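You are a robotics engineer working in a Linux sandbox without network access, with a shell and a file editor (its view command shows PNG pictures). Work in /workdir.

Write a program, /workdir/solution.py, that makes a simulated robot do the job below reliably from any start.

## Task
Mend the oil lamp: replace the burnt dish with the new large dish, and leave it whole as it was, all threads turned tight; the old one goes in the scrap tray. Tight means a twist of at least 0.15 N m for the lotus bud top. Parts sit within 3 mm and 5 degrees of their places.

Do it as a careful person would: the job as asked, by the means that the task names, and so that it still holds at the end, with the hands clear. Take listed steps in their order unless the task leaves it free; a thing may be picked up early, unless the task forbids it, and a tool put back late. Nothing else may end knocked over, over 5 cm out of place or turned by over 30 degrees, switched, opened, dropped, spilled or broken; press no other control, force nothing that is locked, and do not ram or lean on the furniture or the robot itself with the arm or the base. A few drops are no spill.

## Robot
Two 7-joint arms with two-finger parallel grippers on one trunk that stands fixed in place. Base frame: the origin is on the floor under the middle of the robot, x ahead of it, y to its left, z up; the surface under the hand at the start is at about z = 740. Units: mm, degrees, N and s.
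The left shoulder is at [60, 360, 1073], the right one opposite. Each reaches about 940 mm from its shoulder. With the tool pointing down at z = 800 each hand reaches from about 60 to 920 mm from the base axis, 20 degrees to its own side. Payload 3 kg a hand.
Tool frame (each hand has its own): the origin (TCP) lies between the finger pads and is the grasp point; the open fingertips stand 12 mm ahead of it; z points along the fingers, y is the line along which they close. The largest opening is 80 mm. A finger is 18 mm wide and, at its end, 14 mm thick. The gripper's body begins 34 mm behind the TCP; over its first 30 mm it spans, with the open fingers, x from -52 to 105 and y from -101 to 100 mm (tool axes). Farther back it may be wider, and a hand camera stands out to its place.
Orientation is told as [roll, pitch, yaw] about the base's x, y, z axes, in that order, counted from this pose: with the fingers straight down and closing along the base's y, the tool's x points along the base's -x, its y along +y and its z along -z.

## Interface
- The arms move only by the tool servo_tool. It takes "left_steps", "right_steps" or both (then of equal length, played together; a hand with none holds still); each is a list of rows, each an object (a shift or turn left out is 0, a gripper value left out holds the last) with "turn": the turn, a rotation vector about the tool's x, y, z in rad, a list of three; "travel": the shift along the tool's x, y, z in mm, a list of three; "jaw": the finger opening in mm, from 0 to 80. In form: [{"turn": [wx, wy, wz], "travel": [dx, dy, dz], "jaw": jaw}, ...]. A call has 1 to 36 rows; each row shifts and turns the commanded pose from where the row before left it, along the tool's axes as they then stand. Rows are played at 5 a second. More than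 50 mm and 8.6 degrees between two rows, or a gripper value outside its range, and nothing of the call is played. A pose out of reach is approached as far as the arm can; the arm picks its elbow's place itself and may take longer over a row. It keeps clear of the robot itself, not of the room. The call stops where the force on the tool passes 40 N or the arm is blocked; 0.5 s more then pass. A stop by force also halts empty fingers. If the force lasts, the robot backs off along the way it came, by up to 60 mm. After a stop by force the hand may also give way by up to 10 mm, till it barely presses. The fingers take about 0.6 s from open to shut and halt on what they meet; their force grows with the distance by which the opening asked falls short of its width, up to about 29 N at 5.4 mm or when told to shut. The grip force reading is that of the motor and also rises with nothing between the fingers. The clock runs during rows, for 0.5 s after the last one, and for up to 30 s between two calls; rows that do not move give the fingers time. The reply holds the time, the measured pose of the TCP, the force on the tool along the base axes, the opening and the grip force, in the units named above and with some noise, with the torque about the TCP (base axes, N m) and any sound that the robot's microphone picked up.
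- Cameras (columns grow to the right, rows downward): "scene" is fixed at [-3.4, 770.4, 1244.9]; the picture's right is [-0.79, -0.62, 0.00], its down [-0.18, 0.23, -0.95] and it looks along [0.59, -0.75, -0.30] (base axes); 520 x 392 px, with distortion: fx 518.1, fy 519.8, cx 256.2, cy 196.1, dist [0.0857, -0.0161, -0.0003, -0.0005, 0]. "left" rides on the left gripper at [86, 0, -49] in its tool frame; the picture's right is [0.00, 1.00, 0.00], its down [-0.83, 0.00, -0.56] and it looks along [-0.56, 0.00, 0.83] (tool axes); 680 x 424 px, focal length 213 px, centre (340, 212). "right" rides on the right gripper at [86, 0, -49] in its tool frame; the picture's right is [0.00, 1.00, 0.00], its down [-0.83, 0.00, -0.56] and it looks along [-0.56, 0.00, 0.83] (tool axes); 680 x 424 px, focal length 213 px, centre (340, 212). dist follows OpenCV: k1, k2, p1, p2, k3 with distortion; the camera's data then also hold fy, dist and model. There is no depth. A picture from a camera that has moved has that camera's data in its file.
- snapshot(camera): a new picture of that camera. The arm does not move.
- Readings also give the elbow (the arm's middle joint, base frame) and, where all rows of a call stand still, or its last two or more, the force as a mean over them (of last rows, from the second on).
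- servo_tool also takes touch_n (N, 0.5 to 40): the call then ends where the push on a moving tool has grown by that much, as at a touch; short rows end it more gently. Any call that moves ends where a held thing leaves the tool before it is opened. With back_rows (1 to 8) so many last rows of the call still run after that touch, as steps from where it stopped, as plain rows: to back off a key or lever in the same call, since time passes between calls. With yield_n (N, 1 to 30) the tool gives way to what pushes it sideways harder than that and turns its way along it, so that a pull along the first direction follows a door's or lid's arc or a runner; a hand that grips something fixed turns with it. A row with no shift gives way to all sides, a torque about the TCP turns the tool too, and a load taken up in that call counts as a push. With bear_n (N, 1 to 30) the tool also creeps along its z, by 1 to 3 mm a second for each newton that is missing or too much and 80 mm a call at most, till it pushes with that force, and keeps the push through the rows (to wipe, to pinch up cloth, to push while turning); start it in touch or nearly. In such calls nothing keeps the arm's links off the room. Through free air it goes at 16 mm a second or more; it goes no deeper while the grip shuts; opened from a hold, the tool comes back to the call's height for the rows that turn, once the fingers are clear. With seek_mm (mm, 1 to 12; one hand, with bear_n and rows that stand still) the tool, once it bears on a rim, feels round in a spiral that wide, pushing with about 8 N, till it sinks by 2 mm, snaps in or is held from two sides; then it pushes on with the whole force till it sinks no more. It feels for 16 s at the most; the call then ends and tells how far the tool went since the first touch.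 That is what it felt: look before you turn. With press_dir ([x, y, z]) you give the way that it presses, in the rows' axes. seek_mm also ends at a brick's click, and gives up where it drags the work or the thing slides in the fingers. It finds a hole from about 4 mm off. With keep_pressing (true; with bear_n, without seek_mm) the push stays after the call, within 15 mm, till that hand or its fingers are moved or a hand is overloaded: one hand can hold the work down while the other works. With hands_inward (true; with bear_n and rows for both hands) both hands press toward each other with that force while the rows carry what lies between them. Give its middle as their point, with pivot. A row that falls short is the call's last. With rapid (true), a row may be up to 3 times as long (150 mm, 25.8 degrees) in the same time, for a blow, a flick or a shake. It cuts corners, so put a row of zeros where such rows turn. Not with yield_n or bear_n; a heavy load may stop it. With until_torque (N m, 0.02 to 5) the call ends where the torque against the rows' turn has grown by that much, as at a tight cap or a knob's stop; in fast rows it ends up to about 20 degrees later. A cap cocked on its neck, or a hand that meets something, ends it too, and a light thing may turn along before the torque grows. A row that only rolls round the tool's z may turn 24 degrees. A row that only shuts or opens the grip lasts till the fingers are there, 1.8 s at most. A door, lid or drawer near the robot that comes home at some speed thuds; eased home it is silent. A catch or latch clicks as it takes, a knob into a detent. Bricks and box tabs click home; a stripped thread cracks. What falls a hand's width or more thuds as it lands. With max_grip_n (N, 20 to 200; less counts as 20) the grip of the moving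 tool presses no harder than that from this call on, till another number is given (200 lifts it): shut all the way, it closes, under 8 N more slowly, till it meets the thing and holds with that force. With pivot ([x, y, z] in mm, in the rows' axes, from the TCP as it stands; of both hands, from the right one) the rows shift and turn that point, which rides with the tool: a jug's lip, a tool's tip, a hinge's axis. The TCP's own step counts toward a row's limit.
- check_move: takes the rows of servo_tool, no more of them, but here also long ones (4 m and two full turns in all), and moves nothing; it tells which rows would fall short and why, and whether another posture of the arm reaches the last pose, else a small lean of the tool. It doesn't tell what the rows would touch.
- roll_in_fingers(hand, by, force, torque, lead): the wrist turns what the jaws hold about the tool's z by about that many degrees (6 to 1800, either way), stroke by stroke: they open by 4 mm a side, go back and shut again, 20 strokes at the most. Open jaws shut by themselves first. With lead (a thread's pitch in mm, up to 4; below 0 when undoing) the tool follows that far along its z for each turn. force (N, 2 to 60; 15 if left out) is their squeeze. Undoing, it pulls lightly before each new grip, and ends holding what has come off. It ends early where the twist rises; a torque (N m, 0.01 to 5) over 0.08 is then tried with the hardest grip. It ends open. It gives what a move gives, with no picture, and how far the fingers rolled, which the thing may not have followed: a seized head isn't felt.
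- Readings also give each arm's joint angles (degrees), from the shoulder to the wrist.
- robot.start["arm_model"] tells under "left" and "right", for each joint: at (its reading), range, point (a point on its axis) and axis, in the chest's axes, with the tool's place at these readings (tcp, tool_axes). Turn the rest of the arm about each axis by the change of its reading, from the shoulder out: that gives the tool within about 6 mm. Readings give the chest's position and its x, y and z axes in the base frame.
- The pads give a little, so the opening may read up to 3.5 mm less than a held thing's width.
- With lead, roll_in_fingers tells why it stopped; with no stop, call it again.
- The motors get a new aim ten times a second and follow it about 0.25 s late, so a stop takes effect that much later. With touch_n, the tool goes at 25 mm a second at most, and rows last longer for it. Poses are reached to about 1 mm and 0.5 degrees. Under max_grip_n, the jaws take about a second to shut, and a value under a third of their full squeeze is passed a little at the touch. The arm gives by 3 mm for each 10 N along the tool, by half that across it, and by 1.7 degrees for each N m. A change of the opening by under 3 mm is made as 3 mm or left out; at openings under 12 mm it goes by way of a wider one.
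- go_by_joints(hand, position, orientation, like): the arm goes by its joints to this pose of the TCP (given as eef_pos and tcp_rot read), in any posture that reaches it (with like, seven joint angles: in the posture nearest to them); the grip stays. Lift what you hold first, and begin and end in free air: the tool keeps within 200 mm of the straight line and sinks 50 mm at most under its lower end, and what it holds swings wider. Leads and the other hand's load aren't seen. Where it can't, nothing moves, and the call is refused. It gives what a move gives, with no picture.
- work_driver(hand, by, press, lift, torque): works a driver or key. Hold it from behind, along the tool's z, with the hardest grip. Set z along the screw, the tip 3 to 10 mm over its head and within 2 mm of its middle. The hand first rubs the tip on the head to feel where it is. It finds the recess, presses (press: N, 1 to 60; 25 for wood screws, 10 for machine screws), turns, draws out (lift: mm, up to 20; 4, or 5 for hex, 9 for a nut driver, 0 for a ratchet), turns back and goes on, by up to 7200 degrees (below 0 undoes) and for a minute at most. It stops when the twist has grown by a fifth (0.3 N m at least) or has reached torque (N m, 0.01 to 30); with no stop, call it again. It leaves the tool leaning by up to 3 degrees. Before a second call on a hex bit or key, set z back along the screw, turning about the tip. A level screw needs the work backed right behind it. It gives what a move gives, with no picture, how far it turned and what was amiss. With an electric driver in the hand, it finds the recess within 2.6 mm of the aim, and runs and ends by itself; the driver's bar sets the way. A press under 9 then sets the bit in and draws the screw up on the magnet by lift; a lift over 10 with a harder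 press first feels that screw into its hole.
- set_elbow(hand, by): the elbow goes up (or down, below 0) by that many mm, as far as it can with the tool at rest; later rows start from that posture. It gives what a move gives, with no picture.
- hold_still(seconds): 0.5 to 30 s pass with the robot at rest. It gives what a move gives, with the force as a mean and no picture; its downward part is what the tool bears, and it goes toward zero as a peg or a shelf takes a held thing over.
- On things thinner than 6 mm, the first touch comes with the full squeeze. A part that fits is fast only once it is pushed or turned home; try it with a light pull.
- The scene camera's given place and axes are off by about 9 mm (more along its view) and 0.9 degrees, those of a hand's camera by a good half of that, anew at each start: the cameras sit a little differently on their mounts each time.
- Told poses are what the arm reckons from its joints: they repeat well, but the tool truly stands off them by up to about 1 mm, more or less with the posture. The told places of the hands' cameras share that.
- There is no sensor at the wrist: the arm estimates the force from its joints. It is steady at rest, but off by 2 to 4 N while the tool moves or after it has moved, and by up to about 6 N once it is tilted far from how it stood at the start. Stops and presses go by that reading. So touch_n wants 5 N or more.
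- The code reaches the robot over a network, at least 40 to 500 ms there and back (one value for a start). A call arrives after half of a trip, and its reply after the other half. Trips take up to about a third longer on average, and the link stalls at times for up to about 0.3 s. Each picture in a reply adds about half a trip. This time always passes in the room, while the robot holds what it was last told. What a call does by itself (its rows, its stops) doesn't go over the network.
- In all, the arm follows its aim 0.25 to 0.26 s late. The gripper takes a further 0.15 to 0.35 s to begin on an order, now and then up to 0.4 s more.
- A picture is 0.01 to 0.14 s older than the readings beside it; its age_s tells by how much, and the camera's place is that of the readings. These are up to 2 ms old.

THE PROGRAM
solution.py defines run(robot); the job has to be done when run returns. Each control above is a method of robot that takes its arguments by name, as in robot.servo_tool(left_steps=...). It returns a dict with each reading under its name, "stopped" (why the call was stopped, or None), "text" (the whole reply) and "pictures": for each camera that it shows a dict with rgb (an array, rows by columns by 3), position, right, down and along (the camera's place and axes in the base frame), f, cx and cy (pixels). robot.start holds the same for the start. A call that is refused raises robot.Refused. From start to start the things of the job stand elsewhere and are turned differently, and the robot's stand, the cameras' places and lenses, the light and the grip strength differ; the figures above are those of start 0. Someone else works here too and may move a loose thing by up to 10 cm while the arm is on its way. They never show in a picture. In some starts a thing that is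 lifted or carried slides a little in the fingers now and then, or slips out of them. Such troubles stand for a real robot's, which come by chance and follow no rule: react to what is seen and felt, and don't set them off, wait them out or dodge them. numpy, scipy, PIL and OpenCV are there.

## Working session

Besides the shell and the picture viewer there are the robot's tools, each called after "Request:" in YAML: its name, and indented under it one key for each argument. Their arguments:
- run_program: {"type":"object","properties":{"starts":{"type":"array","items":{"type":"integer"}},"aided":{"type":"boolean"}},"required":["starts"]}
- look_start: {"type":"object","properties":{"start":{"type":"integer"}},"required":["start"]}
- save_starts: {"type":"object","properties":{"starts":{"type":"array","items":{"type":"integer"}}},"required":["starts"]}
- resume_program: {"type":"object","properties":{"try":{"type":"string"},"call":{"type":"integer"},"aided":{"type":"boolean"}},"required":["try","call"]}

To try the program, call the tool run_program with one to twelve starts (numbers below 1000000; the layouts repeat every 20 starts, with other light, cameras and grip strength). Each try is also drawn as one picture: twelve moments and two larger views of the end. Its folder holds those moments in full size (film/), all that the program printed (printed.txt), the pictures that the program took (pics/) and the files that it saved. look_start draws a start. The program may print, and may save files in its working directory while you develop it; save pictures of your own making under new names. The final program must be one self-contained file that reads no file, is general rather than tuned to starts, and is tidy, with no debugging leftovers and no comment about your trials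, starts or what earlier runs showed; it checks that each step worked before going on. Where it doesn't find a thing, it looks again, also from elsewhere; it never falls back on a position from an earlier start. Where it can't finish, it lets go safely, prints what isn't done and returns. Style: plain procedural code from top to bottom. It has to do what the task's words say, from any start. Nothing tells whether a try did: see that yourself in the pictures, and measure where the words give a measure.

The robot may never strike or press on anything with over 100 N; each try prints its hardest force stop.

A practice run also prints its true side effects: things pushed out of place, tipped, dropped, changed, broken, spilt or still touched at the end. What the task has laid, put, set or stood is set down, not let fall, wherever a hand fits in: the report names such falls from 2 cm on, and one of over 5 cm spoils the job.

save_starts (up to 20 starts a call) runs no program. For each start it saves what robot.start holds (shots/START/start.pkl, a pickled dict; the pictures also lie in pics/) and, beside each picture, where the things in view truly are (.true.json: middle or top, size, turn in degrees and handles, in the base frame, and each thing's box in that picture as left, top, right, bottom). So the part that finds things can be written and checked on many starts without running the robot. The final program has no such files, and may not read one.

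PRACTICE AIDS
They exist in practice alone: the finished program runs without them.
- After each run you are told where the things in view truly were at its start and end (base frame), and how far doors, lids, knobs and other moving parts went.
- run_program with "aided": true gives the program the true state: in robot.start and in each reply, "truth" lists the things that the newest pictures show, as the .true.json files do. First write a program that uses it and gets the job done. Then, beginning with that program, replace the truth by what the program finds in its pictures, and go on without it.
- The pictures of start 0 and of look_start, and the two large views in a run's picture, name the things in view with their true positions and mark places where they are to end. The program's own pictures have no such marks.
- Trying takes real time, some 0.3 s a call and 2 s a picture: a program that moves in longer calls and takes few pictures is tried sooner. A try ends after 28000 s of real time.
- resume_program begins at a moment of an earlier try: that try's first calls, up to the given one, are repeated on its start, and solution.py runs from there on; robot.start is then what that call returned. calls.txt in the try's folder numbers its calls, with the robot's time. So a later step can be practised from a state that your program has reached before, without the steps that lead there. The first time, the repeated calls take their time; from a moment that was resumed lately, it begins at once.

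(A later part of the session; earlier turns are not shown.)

```bash
cd /workdir; cat src/a_vision.py
```

```text
"""Mends the oil lamp with the left hand, guided by the camera on that hand.

The top is unscrewed, the parts over the burnt dish are laid aside, the burnt dish goes in the
scrap tray, the new dish and the other parts go back on the rod, and the top is turned tight.
Lengths are in mm and angles in degrees. A pose is a pair (place, axes) in the base frame.
"""
import itertools
import math

import cv2
import numpy as np
from scipy.optimize import least_squares
from scipy.spatial.transform import Rotation as Rot

TABLE = 740.0
TRAVEL_HEIGHT = 965.0
SHOULDER = np.array([60.0, 360.0])
UP = np.array([0.0, 0.0, 1.0])
ROUND = np.linspace(0, 2 * np.pi, 60, endpoint=False)
CELL = 4
GRID = np.stack(np.meshgrid(np.arange(120.0, 1080, CELL), np.arange(-480.0, 720, CELL), indexing="ij"), axis=2)

# Shapes: colour class, profile as (height, radius), and a five-lobed rim as (height, radius by harmonics).
BRASS, RED, BLACK, STEEL = (255, 0, 0), (0, 255, 0), (0, 0, 255), (0, 0, 0)
SHAPES = {
    "foot": (BRASS, [(0, 55), (4, 55), (8, 51), (20, 37), (32, 20), (38, 13)], None),
    "rod": (STEEL, [(0, 3), (142, 3)], None),
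    "stem": (BRASS, [(0, 12), (7, 12), (8, 10), (17, 16), (27, 10), (31, 12)], None),
    "burnt": (BLACK, [(0, 14), (3, 30), (9, 44), (9, 12), (28, 12)], (10, 55, 5.95, 2.4, 0.45)),
    "large": (BRASS, [(0, 14), (3, 30), (9, 44), (9, 12), (28, 12)], (10, 55, 5.95, 2.4, 0.45)),
    "spool": (BRASS, [(0, 12), (4, 12), (8, 8), (13, 12), (18, 8), (22, 12), (26, 12)], None),
    "small": (BRASS, [(0, 12), (3, 20), (9, 30), (9, 12), (28, 12)], (11, 36.75, 3.95, 1.7, 0.35)),
    "bead": (RED, [(0, 6.5), (2, 10.5), (5, 13.5), (9, 14.4), (13, 13.5), (16, 10.5), (18, 6.5)], None),
    "top": (BRASS, [(0, 9.8), (3, 10.4), (6, 7), (9, 8.5), (12, 11.4), (15, 12.9), (18, 13.4), (22, 12.3),
                    (26, 9.7), (31, 5.9), (40, 0.6)], None),
    "tray": (RED, [(0, 82.5), (30, 82.5)], None),
}
RADIUS = {name: sum(rim[1:]) if rim else max(r for _, r in profile) for name, (_, profile, rim) in SHAPES.items()}
HEIGHT = {name: profile[-1][0] for name, (_, profile, _) in SHAPES.items()}
RADIUS["lamp"] = RADIUS["large"]
SEATS = {"foot": 0, "rod": 38, "stem": 38, "burnt": 69, "large": 69, "spool": 97, "small": 123, "bead": 151, "top": 169}
# Grips: height of the tool over the part's base, width between the pads, lean of the hand.
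# Leaning lets the rod pass between the gripper's body and its camera.
GRIPS = {"top": (18.5, 26.6, 0), "bead": (13, 27.4, 0), "small": (29, 23, 40), "spool": (17, 23, 40),
         "burnt": (27, 23, 40), "large": (24, 23, 40)}
# The tilts at which the small parts can rest, and the leans at which the hand can take a part from the table.
RESTS = {"top": (0, 79, 126), "bead": (0, 90), "spool": (0, 90)}
LEANS = (-28, -20, 0, 20, 40, 50)
DISHES = ("burnt", "large", "small")
WHOLE = ["foot", "rod", "stem", "large", "spool", "small", "bead", "top"]
ROD_END, THREAD, PITCH, PLATE, TRAY_FLOOR = 180, 6.0, 1.0, 9, 4
TIGHT, TWIST_PER_DEGREE = 0.15, 0.0033
SLIDE, SLIDE_AND_SPIN = np.eye(6)[:2], np.eye(6)[[0, 1, 5]]
SEEN, SURE = 0.3, 0.42
PATIENCE = 10

ARM, EYE, MAP, THINGS, ON_ROD, LOST, STRAYS = {}, {}, {}, {}, {}, {}, {}


class Stuck(Exception):
    """The job cannot go on."""


class Mishap(Exception):
    """A step went wrong and may be tried again."""


def spin(degrees):
    return Rot.from_euler("z", degrees, degrees=True).as_matrix()


def yaw_of(axes):
    return math.degrees(math.atan2(-axes[0, 1], axes[1, 1]))


def tilt_of(axes):
    return math.degrees(math.acos(np.clip(axes[2, 2], -1, 1)))


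def at(place, height):
    return np.array([place[0], place[1], height], float)


def apart(place, other):
    return np.linalg.norm(place[..., :2] - other[:2], axis=-1)


def disc(radius):
    return cv2.getStructuringElement(cv2.MORPH_ELLIPSE, (2 * round(radius / CELL) + 1,) * 2)


def cells(layer, points):
    index = np.clip(np.round((points[..., :2] - GRID[0, 0]) / CELL).astype(int), 0, np.subtract(layer.shape, 1))
    return layer[index[..., 0], index[..., 1]]


# ---------------------------------------------------------------- pictures

def told_camera(picture):
    return np.array(picture["position"], float), np.column_stack([picture["right"], picture["down"], picture["along"]])


def centre_of(picture):
    return np.array([picture["cx"], picture["cy"]]) - 0.5


def true_camera(picture):
    place, axes = told_camera(picture)
    return {"at": place + axes @ EYE["shift"], "axes": axes @ EYE["turn"], "f": picture["f"], "centre": centre_of(picture)}


def project(view, points):
    local = (points - view["at"]) @ view["axes"]
    return view["f"] * local[..., :2] / np.maximum(local[..., 2:], 5) + view["centre"]


def chroma(rgb):
    logs = np.log(cv2.GaussianBlur(rgb.astype(np.float32), (0, 0), 0.7) + 8)
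    return logs[..., 0] - logs[..., 1], logs[..., 1] - logs[..., 2], np.exp(logs).mean(axis=2) - 8


def finger_pads(pictures):
    """The pixels of the two dark fingertips, which alone stay dark in all pictures."""
    brightest = np.max([picture["rgb"].mean(axis=2) for picture in pictures], axis=0).astype(np.float32)
    pads = []
    for left in (170, 390):
        window = cv2.resize(brightest[255:365, left:left + 120], None, fx=4, fy=4, interpolation=cv2.INTER_CUBIC)
        dark, usual = np.percentile(window, [5, 50])
        mask = cv2.morphologyEx((window < dark + 0.38 * (usual - dark)).astype(np.uint8), cv2.MORPH_OPEN, np.ones((9, 9)))
        _, _, stats, middles = cv2.connectedComponentsWithStats(mask)
        pads.append((middles[1 + np.argmax(stats[1:, 4])] + 0.5) / 4 - 0.5 + (left, 255))
    return np.array(pads)


def shared_features(pictures):
    """Rows of (picture, other picture, pixel, other pixel) for features seen twice."""
    mask = np.full(pictures[0]["rgb"].shape[:2], 255, np.uint8)
    mask[370:] = mask[265:, 110:280] = mask[265:, 400:570] = 0
    sift = cv2.SIFT_create(contrastThreshold=0.012, enable_precise_upscale=True)
    found = [sift.detectAndCompute(cv2.cvtColor(picture["rgb"], cv2.COLOR_RGB2GRAY), mask) for picture in pictures]
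    return np.array([(i, j, *found[i][0][best.queryIdx].pt, *found[j][0][best.trainIdx].pt)
                     for i, j in itertools.combinations(range(len(pictures)), 2)
                     for best, second in cv2.BFMatcher().knnMatch(found[i][1], found[j][1], k=2)
                     if best.distance < 0.75 * second.distance])


def calibrate(pictures):
    """Finds how the camera truly sits on its mount, and the colour of the table in its pictures."""
    focal, centre = pictures[0]["f"], centre_of(pictures[0])
    places, axes = (np.array(part) for part in zip(*map(told_camera, pictures)))
    features = shared_features(pictures)

    def ray_misses(error, rows):
        i, j = rows[:, :2].astype(int).T
        origins, frames = places + axes @ error[:3], axes @ Rot.from_rotvec(error[3:], degrees=True).as_matrix()
        a, b = (np.einsum("nij,nj->ni", frames[k], np.column_stack([(pixels - centre) / focal, np.ones(len(rows))]))
                for k, pixels in ((i, rows[:, 2:4]), (j, rows[:, 4:])))
        base = origins[j] - origins[i]
        lines = [np.einsum("nji,nj->ni", frames[k], np.cross(base, ray))[:, :2] for k, ray in ((i, b), (j, a))]
        return focal * (a * np.cross(base, b)).sum(axis=1) / np.linalg.norm(np.hstack(lines), axis=1)

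    rough = np.zeros(6)
    for gate, scale in ((12, 2), (3, 0.5), (1.2, 0.3)):
        good = features[np.abs(ray_misses(rough, features)) < gate]
        rough = least_squares(lambda e: np.r_[ray_misses(e, good), e[:3] / 30, e[3:] / 3], rough, loss="soft_l1", f_scale=scale).x
    pads, (mount, mount_axes) = finger_pads(pictures), EYE["mount"]

    def pad_misses(error):
        camera = {"at": mount + mount_axes @ error[:3], "f": focal, "centre": centre,
                  "axes": mount_axes @ Rot.from_rotvec(error[3:], degrees=True).as_matrix()}
        pixels = project(camera, np.array([[1.8, -44.5, 1.7], [1.8, 44.5, 1.7]]))
        return np.r_[(pixels - pads).ravel() / 0.1, (error - rough) / [2, 2, 2, 0.1, 0.1, 0.1]]

    error = least_squares(pad_misses, rough).x
    EYE.update(shift=error[:3], turn=Rot.from_rotvec(error[3:], degrees=True).as_matrix())
    ahead = np.array([(x, y, TABLE) for x in range(420, 700, 5) for y in range(-100, 350, 5)])
    samples = []
    for picture in pictures:
        pixels = project(true_camera(picture), ahead).astype(int)
        pixels = pixels[((pixels >= 0) & (pixels < (2 * centre[0], 265))).all(axis=1)]
        samples.append(np.dstack(chroma(picture["rgb"]))[pixels[:, 1], pixels[:, 0]])
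    EYE["wood"] = np.median(np.vstack(samples), axis=0)


def make_view(picture, gap):
    """Sorts the pixels into brass, red and black, into wood and paper, and masks the hand."""
    view = true_camera(picture)
    a, b, light = chroma(picture["rgb"])
    a0, b0, light0 = EYE["wood"]
    for width in (0.07, 0.04):
        near = np.hypot(a - a0, 0.6 * (b - b0)) < width
        if near.sum() > 5000:
            a0, b0, light0 = np.median(a[near]), np.median(b[near]), np.median(light[near])
    a, b, light = a - a0, b - b0, light / light0
    grey = np.clip(-(0.21 * a + 0.33 * b) / 0.08, 0, 1)
    red = np.clip((a - 0.1) / 0.4, 0, 1)
    near_black = cv2.dilate(cv2.blur(grey * (light < 0.55) * (1 - red), (3, 3)), np.ones((7, 7)))
    black = np.clip((0.85 - light) / 0.5, 0, 1) * near_black * (1 - red)
    brass = np.clip((0.6 * b - a - 0.02) / 0.07, 0, 1) * np.clip(2 - 2 * grey + (light > 1.7), 0, 1) * (1 - black)
    view["colours"] = np.dstack([brass * np.clip(light / 0.15 - 1, 0, 1), red, black]).astype(np.float32)
    view["ground"] = np.dstack([(np.abs(0.6 * b - a) < 0.05) & (grey < 0.6), (grey > 0.9) & (light > 1.05)]).astype(np.float32)
    place, axes = told_camera(picture)
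    tool_axes = axes @ EYE["mount"][1].T
    view["tool"] = place - tool_axes @ EYE["mount"][0], tool_axes
    blocks = [[(x * w, side * (gap / 2 + y), z) for x in (-1, 1)
               for w, y, z in ((9.5, -1, 13), (9.5, 14, 13), (9.5, -1, -10), (12, 4, -40), (12, 34, -40))] for side in (-1, 1)]
    blocks.append([(x, y, z) for x, z in ((-18, -36), (19, -36), (32, -55)) for y in (-101, 101)])
    view["seen"] = np.ones(a.shape, np.uint8)
    return masked(view, [project(view, view["tool"][0] + block @ tool_axes.T) for block in blocks], 2)


def masked(view, polygons, margin):
    clear = np.ones_like(view["seen"])
    for points in polygons:
        cv2.fillConvexPoly(clear, cv2.convexHull(points.round().astype(np.int32)), 0)
    return dict(view, seen=view["seen"] * cv2.erode(clear, np.ones((2 * margin + 1,) * 2, np.uint8), borderValue=0))


# ---------------------------------------------------------------- fitting shapes to pictures

def stack_of(name):
    return list(ON_ROD.items()) if name == "lamp" else [(name, 0)]


def pose_of(name):
    if name in ON_ROD:
        place, axes = THINGS["lamp"]
        return place + ON_ROD[name] * UP, axes
    return THINGS[name]


def seat_of(name):
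    """How high a part's base is when it is put on the rod; the top then rests on the start of its thread."""
    return SEATS[name] + THREAD * (name == "top")


def outlines(view, name, place, axes):
    """The thing's picture as polygons, each as (height of its part, colour, pixels)."""
    polygons = []
    for part, lift in stack_of(name):
        colour, profile, rim = SHAPES[part]
        z, r = np.array(profile, float).T[:, :, None]
        if part == "tray":
            r = r / np.maximum(np.abs(np.cos(ROUND)), np.abs(np.sin(ROUND)))
        rings = np.stack([r * np.cos(ROUND), r * np.sin(ROUND), z + lift + 0 * ROUND], axis=2)
        rings = project(view, place + rings @ axes.T).astype(np.float32)
        shapes = [cv2.convexHull(rings[i:i + 2].reshape(-1, 2))[:, 0] for i in range(len(rings) - 1)]
        if rim:
            r = sum(c * np.cos(5 * k * ROUND) for k, c in enumerate(rim[1:]))
            edge = np.column_stack([r * np.cos(ROUND), r * np.sin(ROUND), rim[0] + lift + 0 * ROUND])
            shapes.append(project(view, place + edge @ axes.T))
        polygons += [(place[2] + lift, colour, pixels) for pixels in shapes]
    return polygons


def frame_of(view, polygons, margin):
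    points = np.vstack([pixels for _, _, pixels in polygons])
    size = view["seen"].shape[::-1]
    low = np.clip(points.min(axis=0) - margin, 0, np.subtract(size, 8)).astype(int)
    high = np.clip(points.max(axis=0) + margin, low + 8, size).astype(int)
    return np.s_[low[1]:high[1], low[0]:high[0]]


def draw(polygons, frame):
    rows, cols = frame
    canvas = np.zeros((3 * (rows.stop - rows.start), 3 * (cols.stop - cols.start), 3), np.uint8)
    for _, colour, pixels in sorted(polygons, key=lambda polygon: polygon[0]):
        fine = ((pixels - (cols.start, rows.start)) * 3 + 1) * 16
        cv2.fillPoly(canvas, [fine.round().astype(np.int32)], colour, shift=4)
    return cv2.resize(canvas, None, fx=1 / 3, fy=1 / 3, interpolation=cv2.INTER_AREA).astype(np.float32) / 255


def edges(image, seen, blur):
    weight = seen.astype(np.float32)
    fine, coarse = (cv2.GaussianBlur(image * weight[..., None], (0, 0), s) / (cv2.GaussianBlur(weight, (0, 0), s)[..., None] + 1e-3)
                    for s in (blur, 2.5 * blur))
    return (fine - coarse)[seen > 0].ravel()


def shifted(place, axes, twist):
    return place + twist[:3], Rot.from_rotvec(twist[3:], degrees=True).as_matrix() @ axes


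def fit(views, name, pose, freedoms, blurs=(4, 2, 1)):
    """Moves the pose along its freedoms till the thing, drawn among the other things, matches the views.

    Returns the pose and how well the thing's drawn edges correlate with those that the other things leave unexplained.
    """
    backdrops = [[polygon for other in THINGS if other != name for polygon in outlines(view, other, *THINGS[other])]
                 for view in views]
    pixel = min(np.linalg.norm(view["at"] - pose[0]) / view["f"] for view in views)
    for blur in np.divide(blurs, min(pixel, 1)):
        frames = [frame_of(view, outlines(view, name, *pose), 5 * blur + 3) for view in views]

        def drawn(twist, others=True):
            own = [[] if twist is None else outlines(view, name, *shifted(*pose, twist)) for view in views]
            return np.concatenate([edges(draw(backdrop * others + polygons, frame), view["seen"][frame], blur)
                                   for view, frame, backdrop, polygons in zip(views, frames, backdrops, own)])

        seen = np.concatenate([edges(view["colours"][frame], view["seen"][frame], blur) for view, frame in zip(views, frames)])
        step = 0.7 * blur * pixel
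        for rounds_left in range(4, -1, -1):
            model = drawn(np.zeros(6))
            gain = max(model @ seen / (model @ model + 1e-6), 0.3)
            if not rounds_left or not len(freedoms):
                break
            slopes = np.column_stack([(drawn(step * way) - drawn(-step * way)) / 2 for way in freedoms])
            change = np.linalg.solve(slopes.T @ slopes + 1e-3 * np.eye(len(freedoms)), slopes.T @ (seen / gain - model))
            pose = shifted(*pose, step * np.clip(change, -3, 3) @ freedoms)
            if np.abs(change).max() < 0.1:
                break
    backdrop, alone = drawn(None), drawn(np.zeros(6), False)
    own, rest = drawn(np.zeros(6)) - backdrop, seen - gain * backdrop
    return pose, float(own @ rest / math.sqrt(max(own @ own, 0.3 * alone @ alone) * (rest @ rest + 0.15 * alone @ alone) + 0.1))


def score_of(found):
    return found[1]


def from_above(views, layer, height):
    """The mean of one layer of the views over the level plane at this height."""
    total, count = 0, 0
    for view in views:
        pixels = project(view, np.dstack([GRID, np.full(GRID.shape[:2], height)])).astype(np.float32)
        seen = cv2.remap(view["seen"], pixels, None, cv2.INTER_NEAREST)[..., None].astype(np.float32)
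        total, count = total + seen * cv2.remap(view[layer], pixels, None, cv2.INTER_LINEAR), count + seen
    return total / np.maximum(count, 1)


def map_table(views):
    """Maps the table top, the room on its bare wood, and the leaflets that lean at its back."""
    wood, paper = np.moveaxis(from_above(views, "ground", TABLE), 2, 0)
    bare = cv2.morphologyEx((cv2.blur(wood, (3, 3)) > 0.45).astype(np.uint8), cv2.MORPH_OPEN, disc(8))
    _, labels, stats, _ = cv2.connectedComponentsWithStats(bare)
    bare = (labels == 1 + np.argmax(stats[1:, 4])).astype(np.uint8)
    top = cv2.fillConvexPoly(np.zeros_like(bare), cv2.convexHull(cv2.findNonZero(bare)), 1)
    white = cv2.morphologyEx((paper > 0.6).astype(np.uint8), cv2.MORPH_OPEN, disc(4))
    white = cv2.morphologyEx(cv2.morphologyEx(white, cv2.MORPH_CLOSE, disc(20)), cv2.MORPH_OPEN, disc(16))
    white *= cv2.dilate(top, disc(20)) * (GRID[..., 0] > np.median(GRID[bare > 0][:, 0]))
    sheets = np.zeros_like(bare)
    for outline in cv2.findContours(white, cv2.RETR_EXTERNAL, cv2.CHAIN_APPROX_SIMPLE)[0]:
        if cv2.contourArea(outline) * CELL ** 2 > 5000:
            cv2.fillConvexPoly(sheets, cv2.convexHull(outline), 1)
    depth = CELL * np.cumsum(np.maximum.accumulate(sheets, axis=0), axis=0)
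    MAP["wall"] = np.where(depth > 0, TABLE + np.minimum(20 + 2 * depth, 280), 0).astype(np.float32)
    MAP["table"] = top * (1 - cv2.morphologyEx((depth > 0).astype(np.uint8), cv2.MORPH_CLOSE, np.ones((1, 301 // CELL))))
    MAP["red"] = cv2.dilate(cv2.morphologyEx(from_above(views, "colours", TABLE)[..., 1], cv2.MORPH_OPEN, disc(16)), disc(16)) > 0.6
    MAP["room"], MAP["inside"] = (CELL * cv2.distanceTransform(area, cv2.DIST_L2, 5) for area in (bare, top))


def freedoms_of(name, axes):
    return SLIDE if name in RESTS and tilt_of(axes) < 10 or name == "lamp" and len(ON_ROD) < 4 else SLIDE_AND_SPIN


def middle_of(name, pose):
    return pose[0] + HEIGHT.get(name, 0) / 2 * pose[1][:, 2]


def lowest_point(name, axes):
    """How far a part with these axes reaches down, counted up from the middle of its base."""
    _, profile, rim = SHAPES[name]
    return min(z * axes[2, 2] - r * math.hypot(*axes[:2, 2]) for z, r in profile + ([rim[:2]] if rim else []))


def resting(name, spot, tilt, yaw):
    """The pose of a part that rests with its middle over this spot, tipped and turned by so much."""
    axes = spin(yaw) @ Rot.from_euler("y", tilt, degrees=True).as_matrix()
    return at(spot - HEIGHT[name] / 2 * axes[:, 2], spot[2] - lowest_point(name, axes)), axes


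def blobs(views, name, level):
    """How much each cell looks like the middle of this part on this level."""
    radius = RADIUS[name]
    layer = from_above(views, "colours", level + 0.45 * HEIGHT[name])[..., np.argmax(SHAPES[name][0])]
    core, edge, rim = (disc(r).astype(np.float32) for r in (0.85 * radius, 1.1 * radius + 4, 1.1 * radius + 24))
    ring = (cv2.filter2D(layer, -1, rim) - cv2.filter2D(layer, -1, edge)) / (rim.sum() - edge.sum())
    return cv2.filter2D(layer, -1, core / core.sum()) - ring


def nearest_views(views, place):
    showing = [view for view in views if (np.abs(project(view, place) - view["centre"]) < 0.92 * view["centre"]).all()]
    return sorted(showing, key=lambda view: np.linalg.norm(view["at"] - place))[:3]


def likely_spots(name, views):
    """The middles of the likeliest blobs for this thing on the table, apart from other known things."""
    marks = [(part, TABLE + lift) for part, lift in stack_of(name) if name != "lamp" or RADIUS[part] > 30]
    likely = np.mean([blobs(views, *mark) for mark in marks], axis=0) * MAP["table"] * (MAP["inside"] > 0.6 * RADIUS[name])
    likely[MAP["red"]] *= name != "bead"
    for other, pose in THINGS.items():
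        if other != name and ("tray" not in (name, other) or "lamp" in (name, other)):
            likely[apart(GRID, middle_of(other, pose)) < 0.8 * RADIUS[other] + 4] = 0
    spots = []
    while len(spots) < 4 and likely.max() > 0.08:
        spot = at(GRID[np.unravel_index(likely.argmax(), likely.shape)], TABLE)
        likely[apart(GRID, spot) < RADIUS[name] + 10] = 0
        spots.append(spot + TRAY_FLOOR * (name in GRIPS and in_tray(spot)) * UP)
    return spots


def ranked_fits(name, views, poses, freedoms=None, blurs=(4, 2, 1)):
    """Fits each of the poses to the views nearest to it; the best comes first."""
    fits = [fit(nearest_views(views, place), name, (place, axes), freedoms_of(name, axes) if freedoms is None else freedoms, blurs)
            for place, axes in poses if nearest_views(views, place)]
    return sorted(fits, key=score_of, reverse=True) + [(None, 0.0)]


def in_tray(place, margin=0):
    return "tray" in THINGS and np.abs(THINGS["tray"][1].T @ (place - THINGS["tray"][0]))[:2].max() < RADIUS["tray"] - margin


def search(name, views):
    """The best fit for a thing that stands somewhere on the table."""
    yaws = (0, 30, 60) if name == "tray" else (0, 24, 48) if len(freedoms_of(name, np.eye(3))) > 2 else (0,)
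    return ranked_fits(name, views, [(spot, spin(yaw)) for spot in likely_spots(name, views) for yaw in yaws])[0]


def best_rest(name, views, spots):
    """The best fit for a part that rests at one of these spots in any of its ways."""
    turns = [(tilt, yaw) for tilt in RESTS[name][1:] for yaw in range(0, 360 if name == "top" else 180, 45)] if name in RESTS else []
    turns += [(0, yaw) for yaw in ((0,) if turns else (0, 24, 48))]
    rough = ranked_fits(name, views, [resting(name, spot, *turn) for spot in spots for turn in turns], [], (4,))
    return ranked_fits(name, views, [pose for pose, score in rough[:8] if score > 0.1], None, (4, 2))[0]


def locate(name, views):
    """Fits the thing where it was last seen, else searches for it. Tells whether it was found."""
    pose, score = ranked_fits(name, views, [THINGS[name]] if name in THINGS else [])[0]
    if score < SURE:
        pose, score = max((pose, score), search(name, views), key=score_of)
    if score > SEEN:
        THINGS[name] = pose
    return score > SEEN
```

```bash
cd /workdir; cat src/b_arm.py
```

```text
# ---------------------------------------------------------------- moving the hand

def tilted(azimuth, lean):
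    """Tool axes with the fingers leaning toward the azimuth and the camera on top."""
    return spin(azimuth) @ Rot.from_euler("y", -lean, degrees=True).as_matrix() @ np.diag([1.0, -1.0, -1.0])


def lean_of(axes, up=UP):
    """The hand's lean against this axis; below 0 the camera is on the low side."""
    return math.degrees(math.atan2(axes[:, 0] @ up, -axes[:, 2] @ up))


def outward(place):
    return math.degrees(math.atan2(place[1] - SHOULDER[1], place[0] - SHOULDER[0]))


def bearing(pose):
    """The hand's azimuth counted from the line out of the shoulder; the wrist cannot wind past its ends."""
    return (yaw_of(pose[1]) + 180 - outward(pose[0]) + 10) % 360 - 10


def raised(pose, height):
    return at(pose[0], height), pose[1]


def measured(side="left"):
    turn = Rot.from_euler("xyz", ARM["now"][side + "_tcp_rot"], degrees=True).as_matrix()
    return np.array(ARM["now"][side + "_eef_pos"], float), turn @ np.diag([-1.0, 1.0, -1.0])


def gap():
    return ARM["now"]["left_finger_gap"]


def holds():
    """Whether the fingers press on something thicker than the rod."""
    return gap() > 12 and ARM["now"]["left_grasp_force"] > 8


def servo(rows, **options):
    ARM["now"] = ARM["robot"].servo_tool(left_steps=rows, **options)
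    return ARM["now"]["stopped"]


def path(start, ends, pace, turn=8):
    """Poses along straight lines through the ends, at most pace mm and turn degrees apart."""
    poses = []
    for a, b in zip([start] + ends, ends):
        swing = bearing(b) + outward(b[0]) - bearing(a) - outward(a[0])
        rest = Rot.from_matrix(a[1].T @ spin(-swing) @ b[1]).as_rotvec()
        count = math.ceil(max(np.linalg.norm(b[0] - a[0]) / pace, math.hypot(swing, math.degrees(np.linalg.norm(rest))) / turn) - 1e-3)
        poses += [(a[0] + t * (b[0] - a[0]), spin(t * swing) @ a[1] @ Rot.from_rotvec(t * rest).as_matrix())
                  for t in np.linspace(0, 1, count + 1)[1:]]
    return poses


def rows_through(start, poses):
    return [{"travel": (a[1].T @ (b[0] - a[0])).tolist(), "turn": Rot.from_matrix(a[1].T @ b[1]).as_rotvec().tolist()}
            for a, b in zip([start] + poses, poses)]


def move(ends, pace=45, jaw=None, loaded=False):
    """Sets the jaws, then goes through the poses. Rows count from the commanded pose, kept in ARM["aim"]."""
    rows = [] if jaw is None else [{"jaw": jaw}]
    rows += rows_through(ARM["aim"], path(ARM["aim"], ends, pace)) + [{}]
    for first in range(0, len(rows), 36):
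        stopped = servo(rows[first:first + 36])
        if stopped:
            ARM["aim"] = measured()
            raise Mishap(stopped)
    (place, axes), (true_place, true_axes) = ends[-1], measured()
    if np.linalg.norm(true_place - place) > 6:
        ARM["aim"] = true_place, true_axes
        raise Mishap("the hand fell short")
    trust = 0 if loaded else 0.25
    ARM["aim"] = place + trust * (true_place - place), axes @ Rot.from_rotvec(trust * Rot.from_matrix(axes.T @ true_axes).as_rotvec()).as_matrix()


def feel(height, force=5):
    """Goes straight up or down to this height. Tells whether a touch ended the move."""
    end = raised(ARM["aim"], height)
    stopped = servo(rows_through(ARM["aim"], path(ARM["aim"], [end], 15)) or [{}], touch_n=force)
    ARM["aim"] = end if not stopped else raised(end, measured()[0][2]) if "row's line" in stopped else measured()
    return bool(stopped)


def roll_to(goal, jaw=None, place=None, **options):
    """Sets the jaws, steps to the place and rolls the upright hand to this bearing. Returns its clockwise turn."""
    before = bearing(ARM["aim"])
    count = math.ceil(abs(before - goal) / 23.5)
    start = ARM["aim"] if place is None else (place, tilted(yaw_of(ARM["aim"][1]) + 180, 0))
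    rows = ([] if jaw is None else [{"jaw": jaw}]) + rows_through(ARM["aim"], path(ARM["aim"], [start], 13))
    rows += [{"turn": [0, 0, math.radians(before - goal) / count]} for _ in range(count)]
    ARM["aim"] = measured() if servo(rows + [{}], **options) else (start[0], spin(goal - before) @ start[1])
    return before - bearing(ARM["aim"])


def travel_height():
    return TRAVEL_HEIGHT + (25 if "top" in ON_ROD else 0)


def route(start, end):
    """Up, across and down. The leaning hand comes upright on the way to get past the shoulder's side."""
    height = max(travel_height(), end[0][2])
    legs = [raised(start, max(height, start[0][2])), raised(end, height), end]
    if min(bearing(start), bearing(end)) < 200 and max(abs(lean_of(start[1])), abs(lean_of(end[1]))) > 10 and height < 1100:
        sides = [(at(pose[0], height + 60), tilted(outward(pose[0]) + np.clip(bearing(pose), 20, 270), 0)) for pose in (start, end)]
        legs[1:1] = sides if abs(bearing(start) - bearing(end)) > 20 else []
    return legs


def travel(end, jaw=None):
    move(route(ARM["aim"], end), jaw=jaw)


def look():
    return make_view(ARM["robot"].snapshot(camera="left")["pictures"]["left"], gap())


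# ---------------------------------------------------------------- choosing poses

def hand_points():
    boxes = [(-9, 9, 34, -12, 12), (-12, 12, 52, -36, -22), (-18, 18, 101, -55, -36), (-31, 31, 101, -100, -55),
             (-52, -31, 42, -80, -44), (77, 111, 25, -84, -50), (32, 83, 12, -100, -74), (-50, 50, 50, -260, -100),
             (-70, 70, 70, -400, -260)]
    points = []
    for x0, x1, y, z0, z1 in boxes:
        sides = [np.linspace(low, high, math.ceil((high - low) / 14) + 1) for low, high in ((x0, x1), (-y, y), (z0, z1))]
        points += [p for p in itertools.product(*sides) if p[0] in (x0, x1) or abs(p[1]) == y or p[2] in (z0, z1)]
    return np.array([(x, y, z) for x, y, z in points if z < -12 or abs(y) > 18])


HAND = hand_points()


def obstacle_heights(ignore):
    """The heights of all but one thing: as they are, with a close margin and with a wide one."""
    heights = MAP["wall"].copy()
    for name, pose in THINGS.items():
        middle = middle_of(name, pose)
        local = (GRID - middle[:2]) @ spin(yaw_of(pose[1]))[:2, :2]
        for part, lift in stack_of(name) if name != ignore else []:
            if part == "tray":
                layers = [(np.abs(np.abs(local).max(axis=2) - 82) < 3, HEIGHT[part])]
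            elif tilt_of(pose[1]) > 20:
                layers = [(apart(GRID, middle) < max(RADIUS[part], HEIGHT[part] / 2), middle[2] - pose[0][2] + RADIUS[part] + 6)]
            else:
                layers = [(apart(GRID, middle) < max(r, 6), z) for z, r in SHAPES[part][1]]
                layers.append((apart(GRID, middle) < RADIUS[part], PLATE * (part in DISHES)))
            for inside, height in layers:
                heights[inside] = np.maximum(heights[inside], pose[0][2] + lift + height)
    return [cv2.dilate(heights, disc(margin)) for margin in (0, 6, 22)]


def strain(pose):
    """How awkward a pose is for the arm; about 0 at ease."""
    side, lean = bearing(pose), min(lean_of(pose[1]), 2 * lean_of(pose[1]))
    reach = np.linalg.norm(pose[0][:2] - 180 * pose[1][:2, 2] - SHOULDER)
    backward = -pose[1][:, 2] @ spin(outward(pose[0]))[:, 0]
    return (abs(side - 250 - 0.6 * lean) / 40 + max(side - 280 - lean, 30 - side, 0) / 2 + 100 * max(backward - 0.35, 0)
            + 20 * max(-backward - 0.3, 0) + max(reach - 735, 0) / 12 + max(400 - reach, 0) / 15)


def standoff(pose):
    """Where the camera sees the goal past the part in the hand."""
    back = 235 * pose[1][:, 2]
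    return at(pose[0] - back, travel_height()), pose[1]


def choose(options, ignore, peek=False):
    """The best of the (cost, pose) options that keeps the hand off the things and lies within reach."""
    exact, close, wide = obstacle_heights(ignore)
    strains = [max(strain(pose), strain(standoff(pose)) if peek else 0) for _, pose in options]
    options = [(cost + effort, pose) for (cost, pose), effort in zip(options, strains) if effort < 18]
    rated = []
    for cost, pose in sorted(options, key=lambda option: option[0])[:1500]:
        points = pose[0] + HAND @ pose[1].T
        body = points[HAND[:, 2] < -12]
        body = np.vstack([body, body + standoff(pose)[0] - pose[0]]) if peek else body
        if (points[:, 2] > np.maximum(cells(exact, points), TABLE - 1)).all() and (body[:, 2] > cells(close, body)).all():
            rated.append((cost + np.clip(np.max(cells(wide, points) - points[:, 2]) / 8, 0, 3), pose))
    for _ in range(12):
        if not rated:
            break
        pose = min(rated, key=lambda option: option[0])[1]
        legs = route(ARM["aim"], standoff(pose)) + [raised(pose, TRAVEL_HEIGHT), pose] if peek else route(ARM["aim"], pose)
        reply = ARM["robot"].check_move(left_steps=rows_through(ARM["aim"], path(ARM["aim"], legs, 250, 45)) or [{}])
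        if "row" not in str(reply.get("left hand would fall short")):
            return pose
        rated = [(cost + 2 * (np.trace(other[1].T @ pose[1]) > 2.8), other) for cost, other in rated
                 if np.linalg.norm(other[0] - pose[0]) > 40 or np.trace(other[1].T @ pose[1]) < 2.96]
    return None
```

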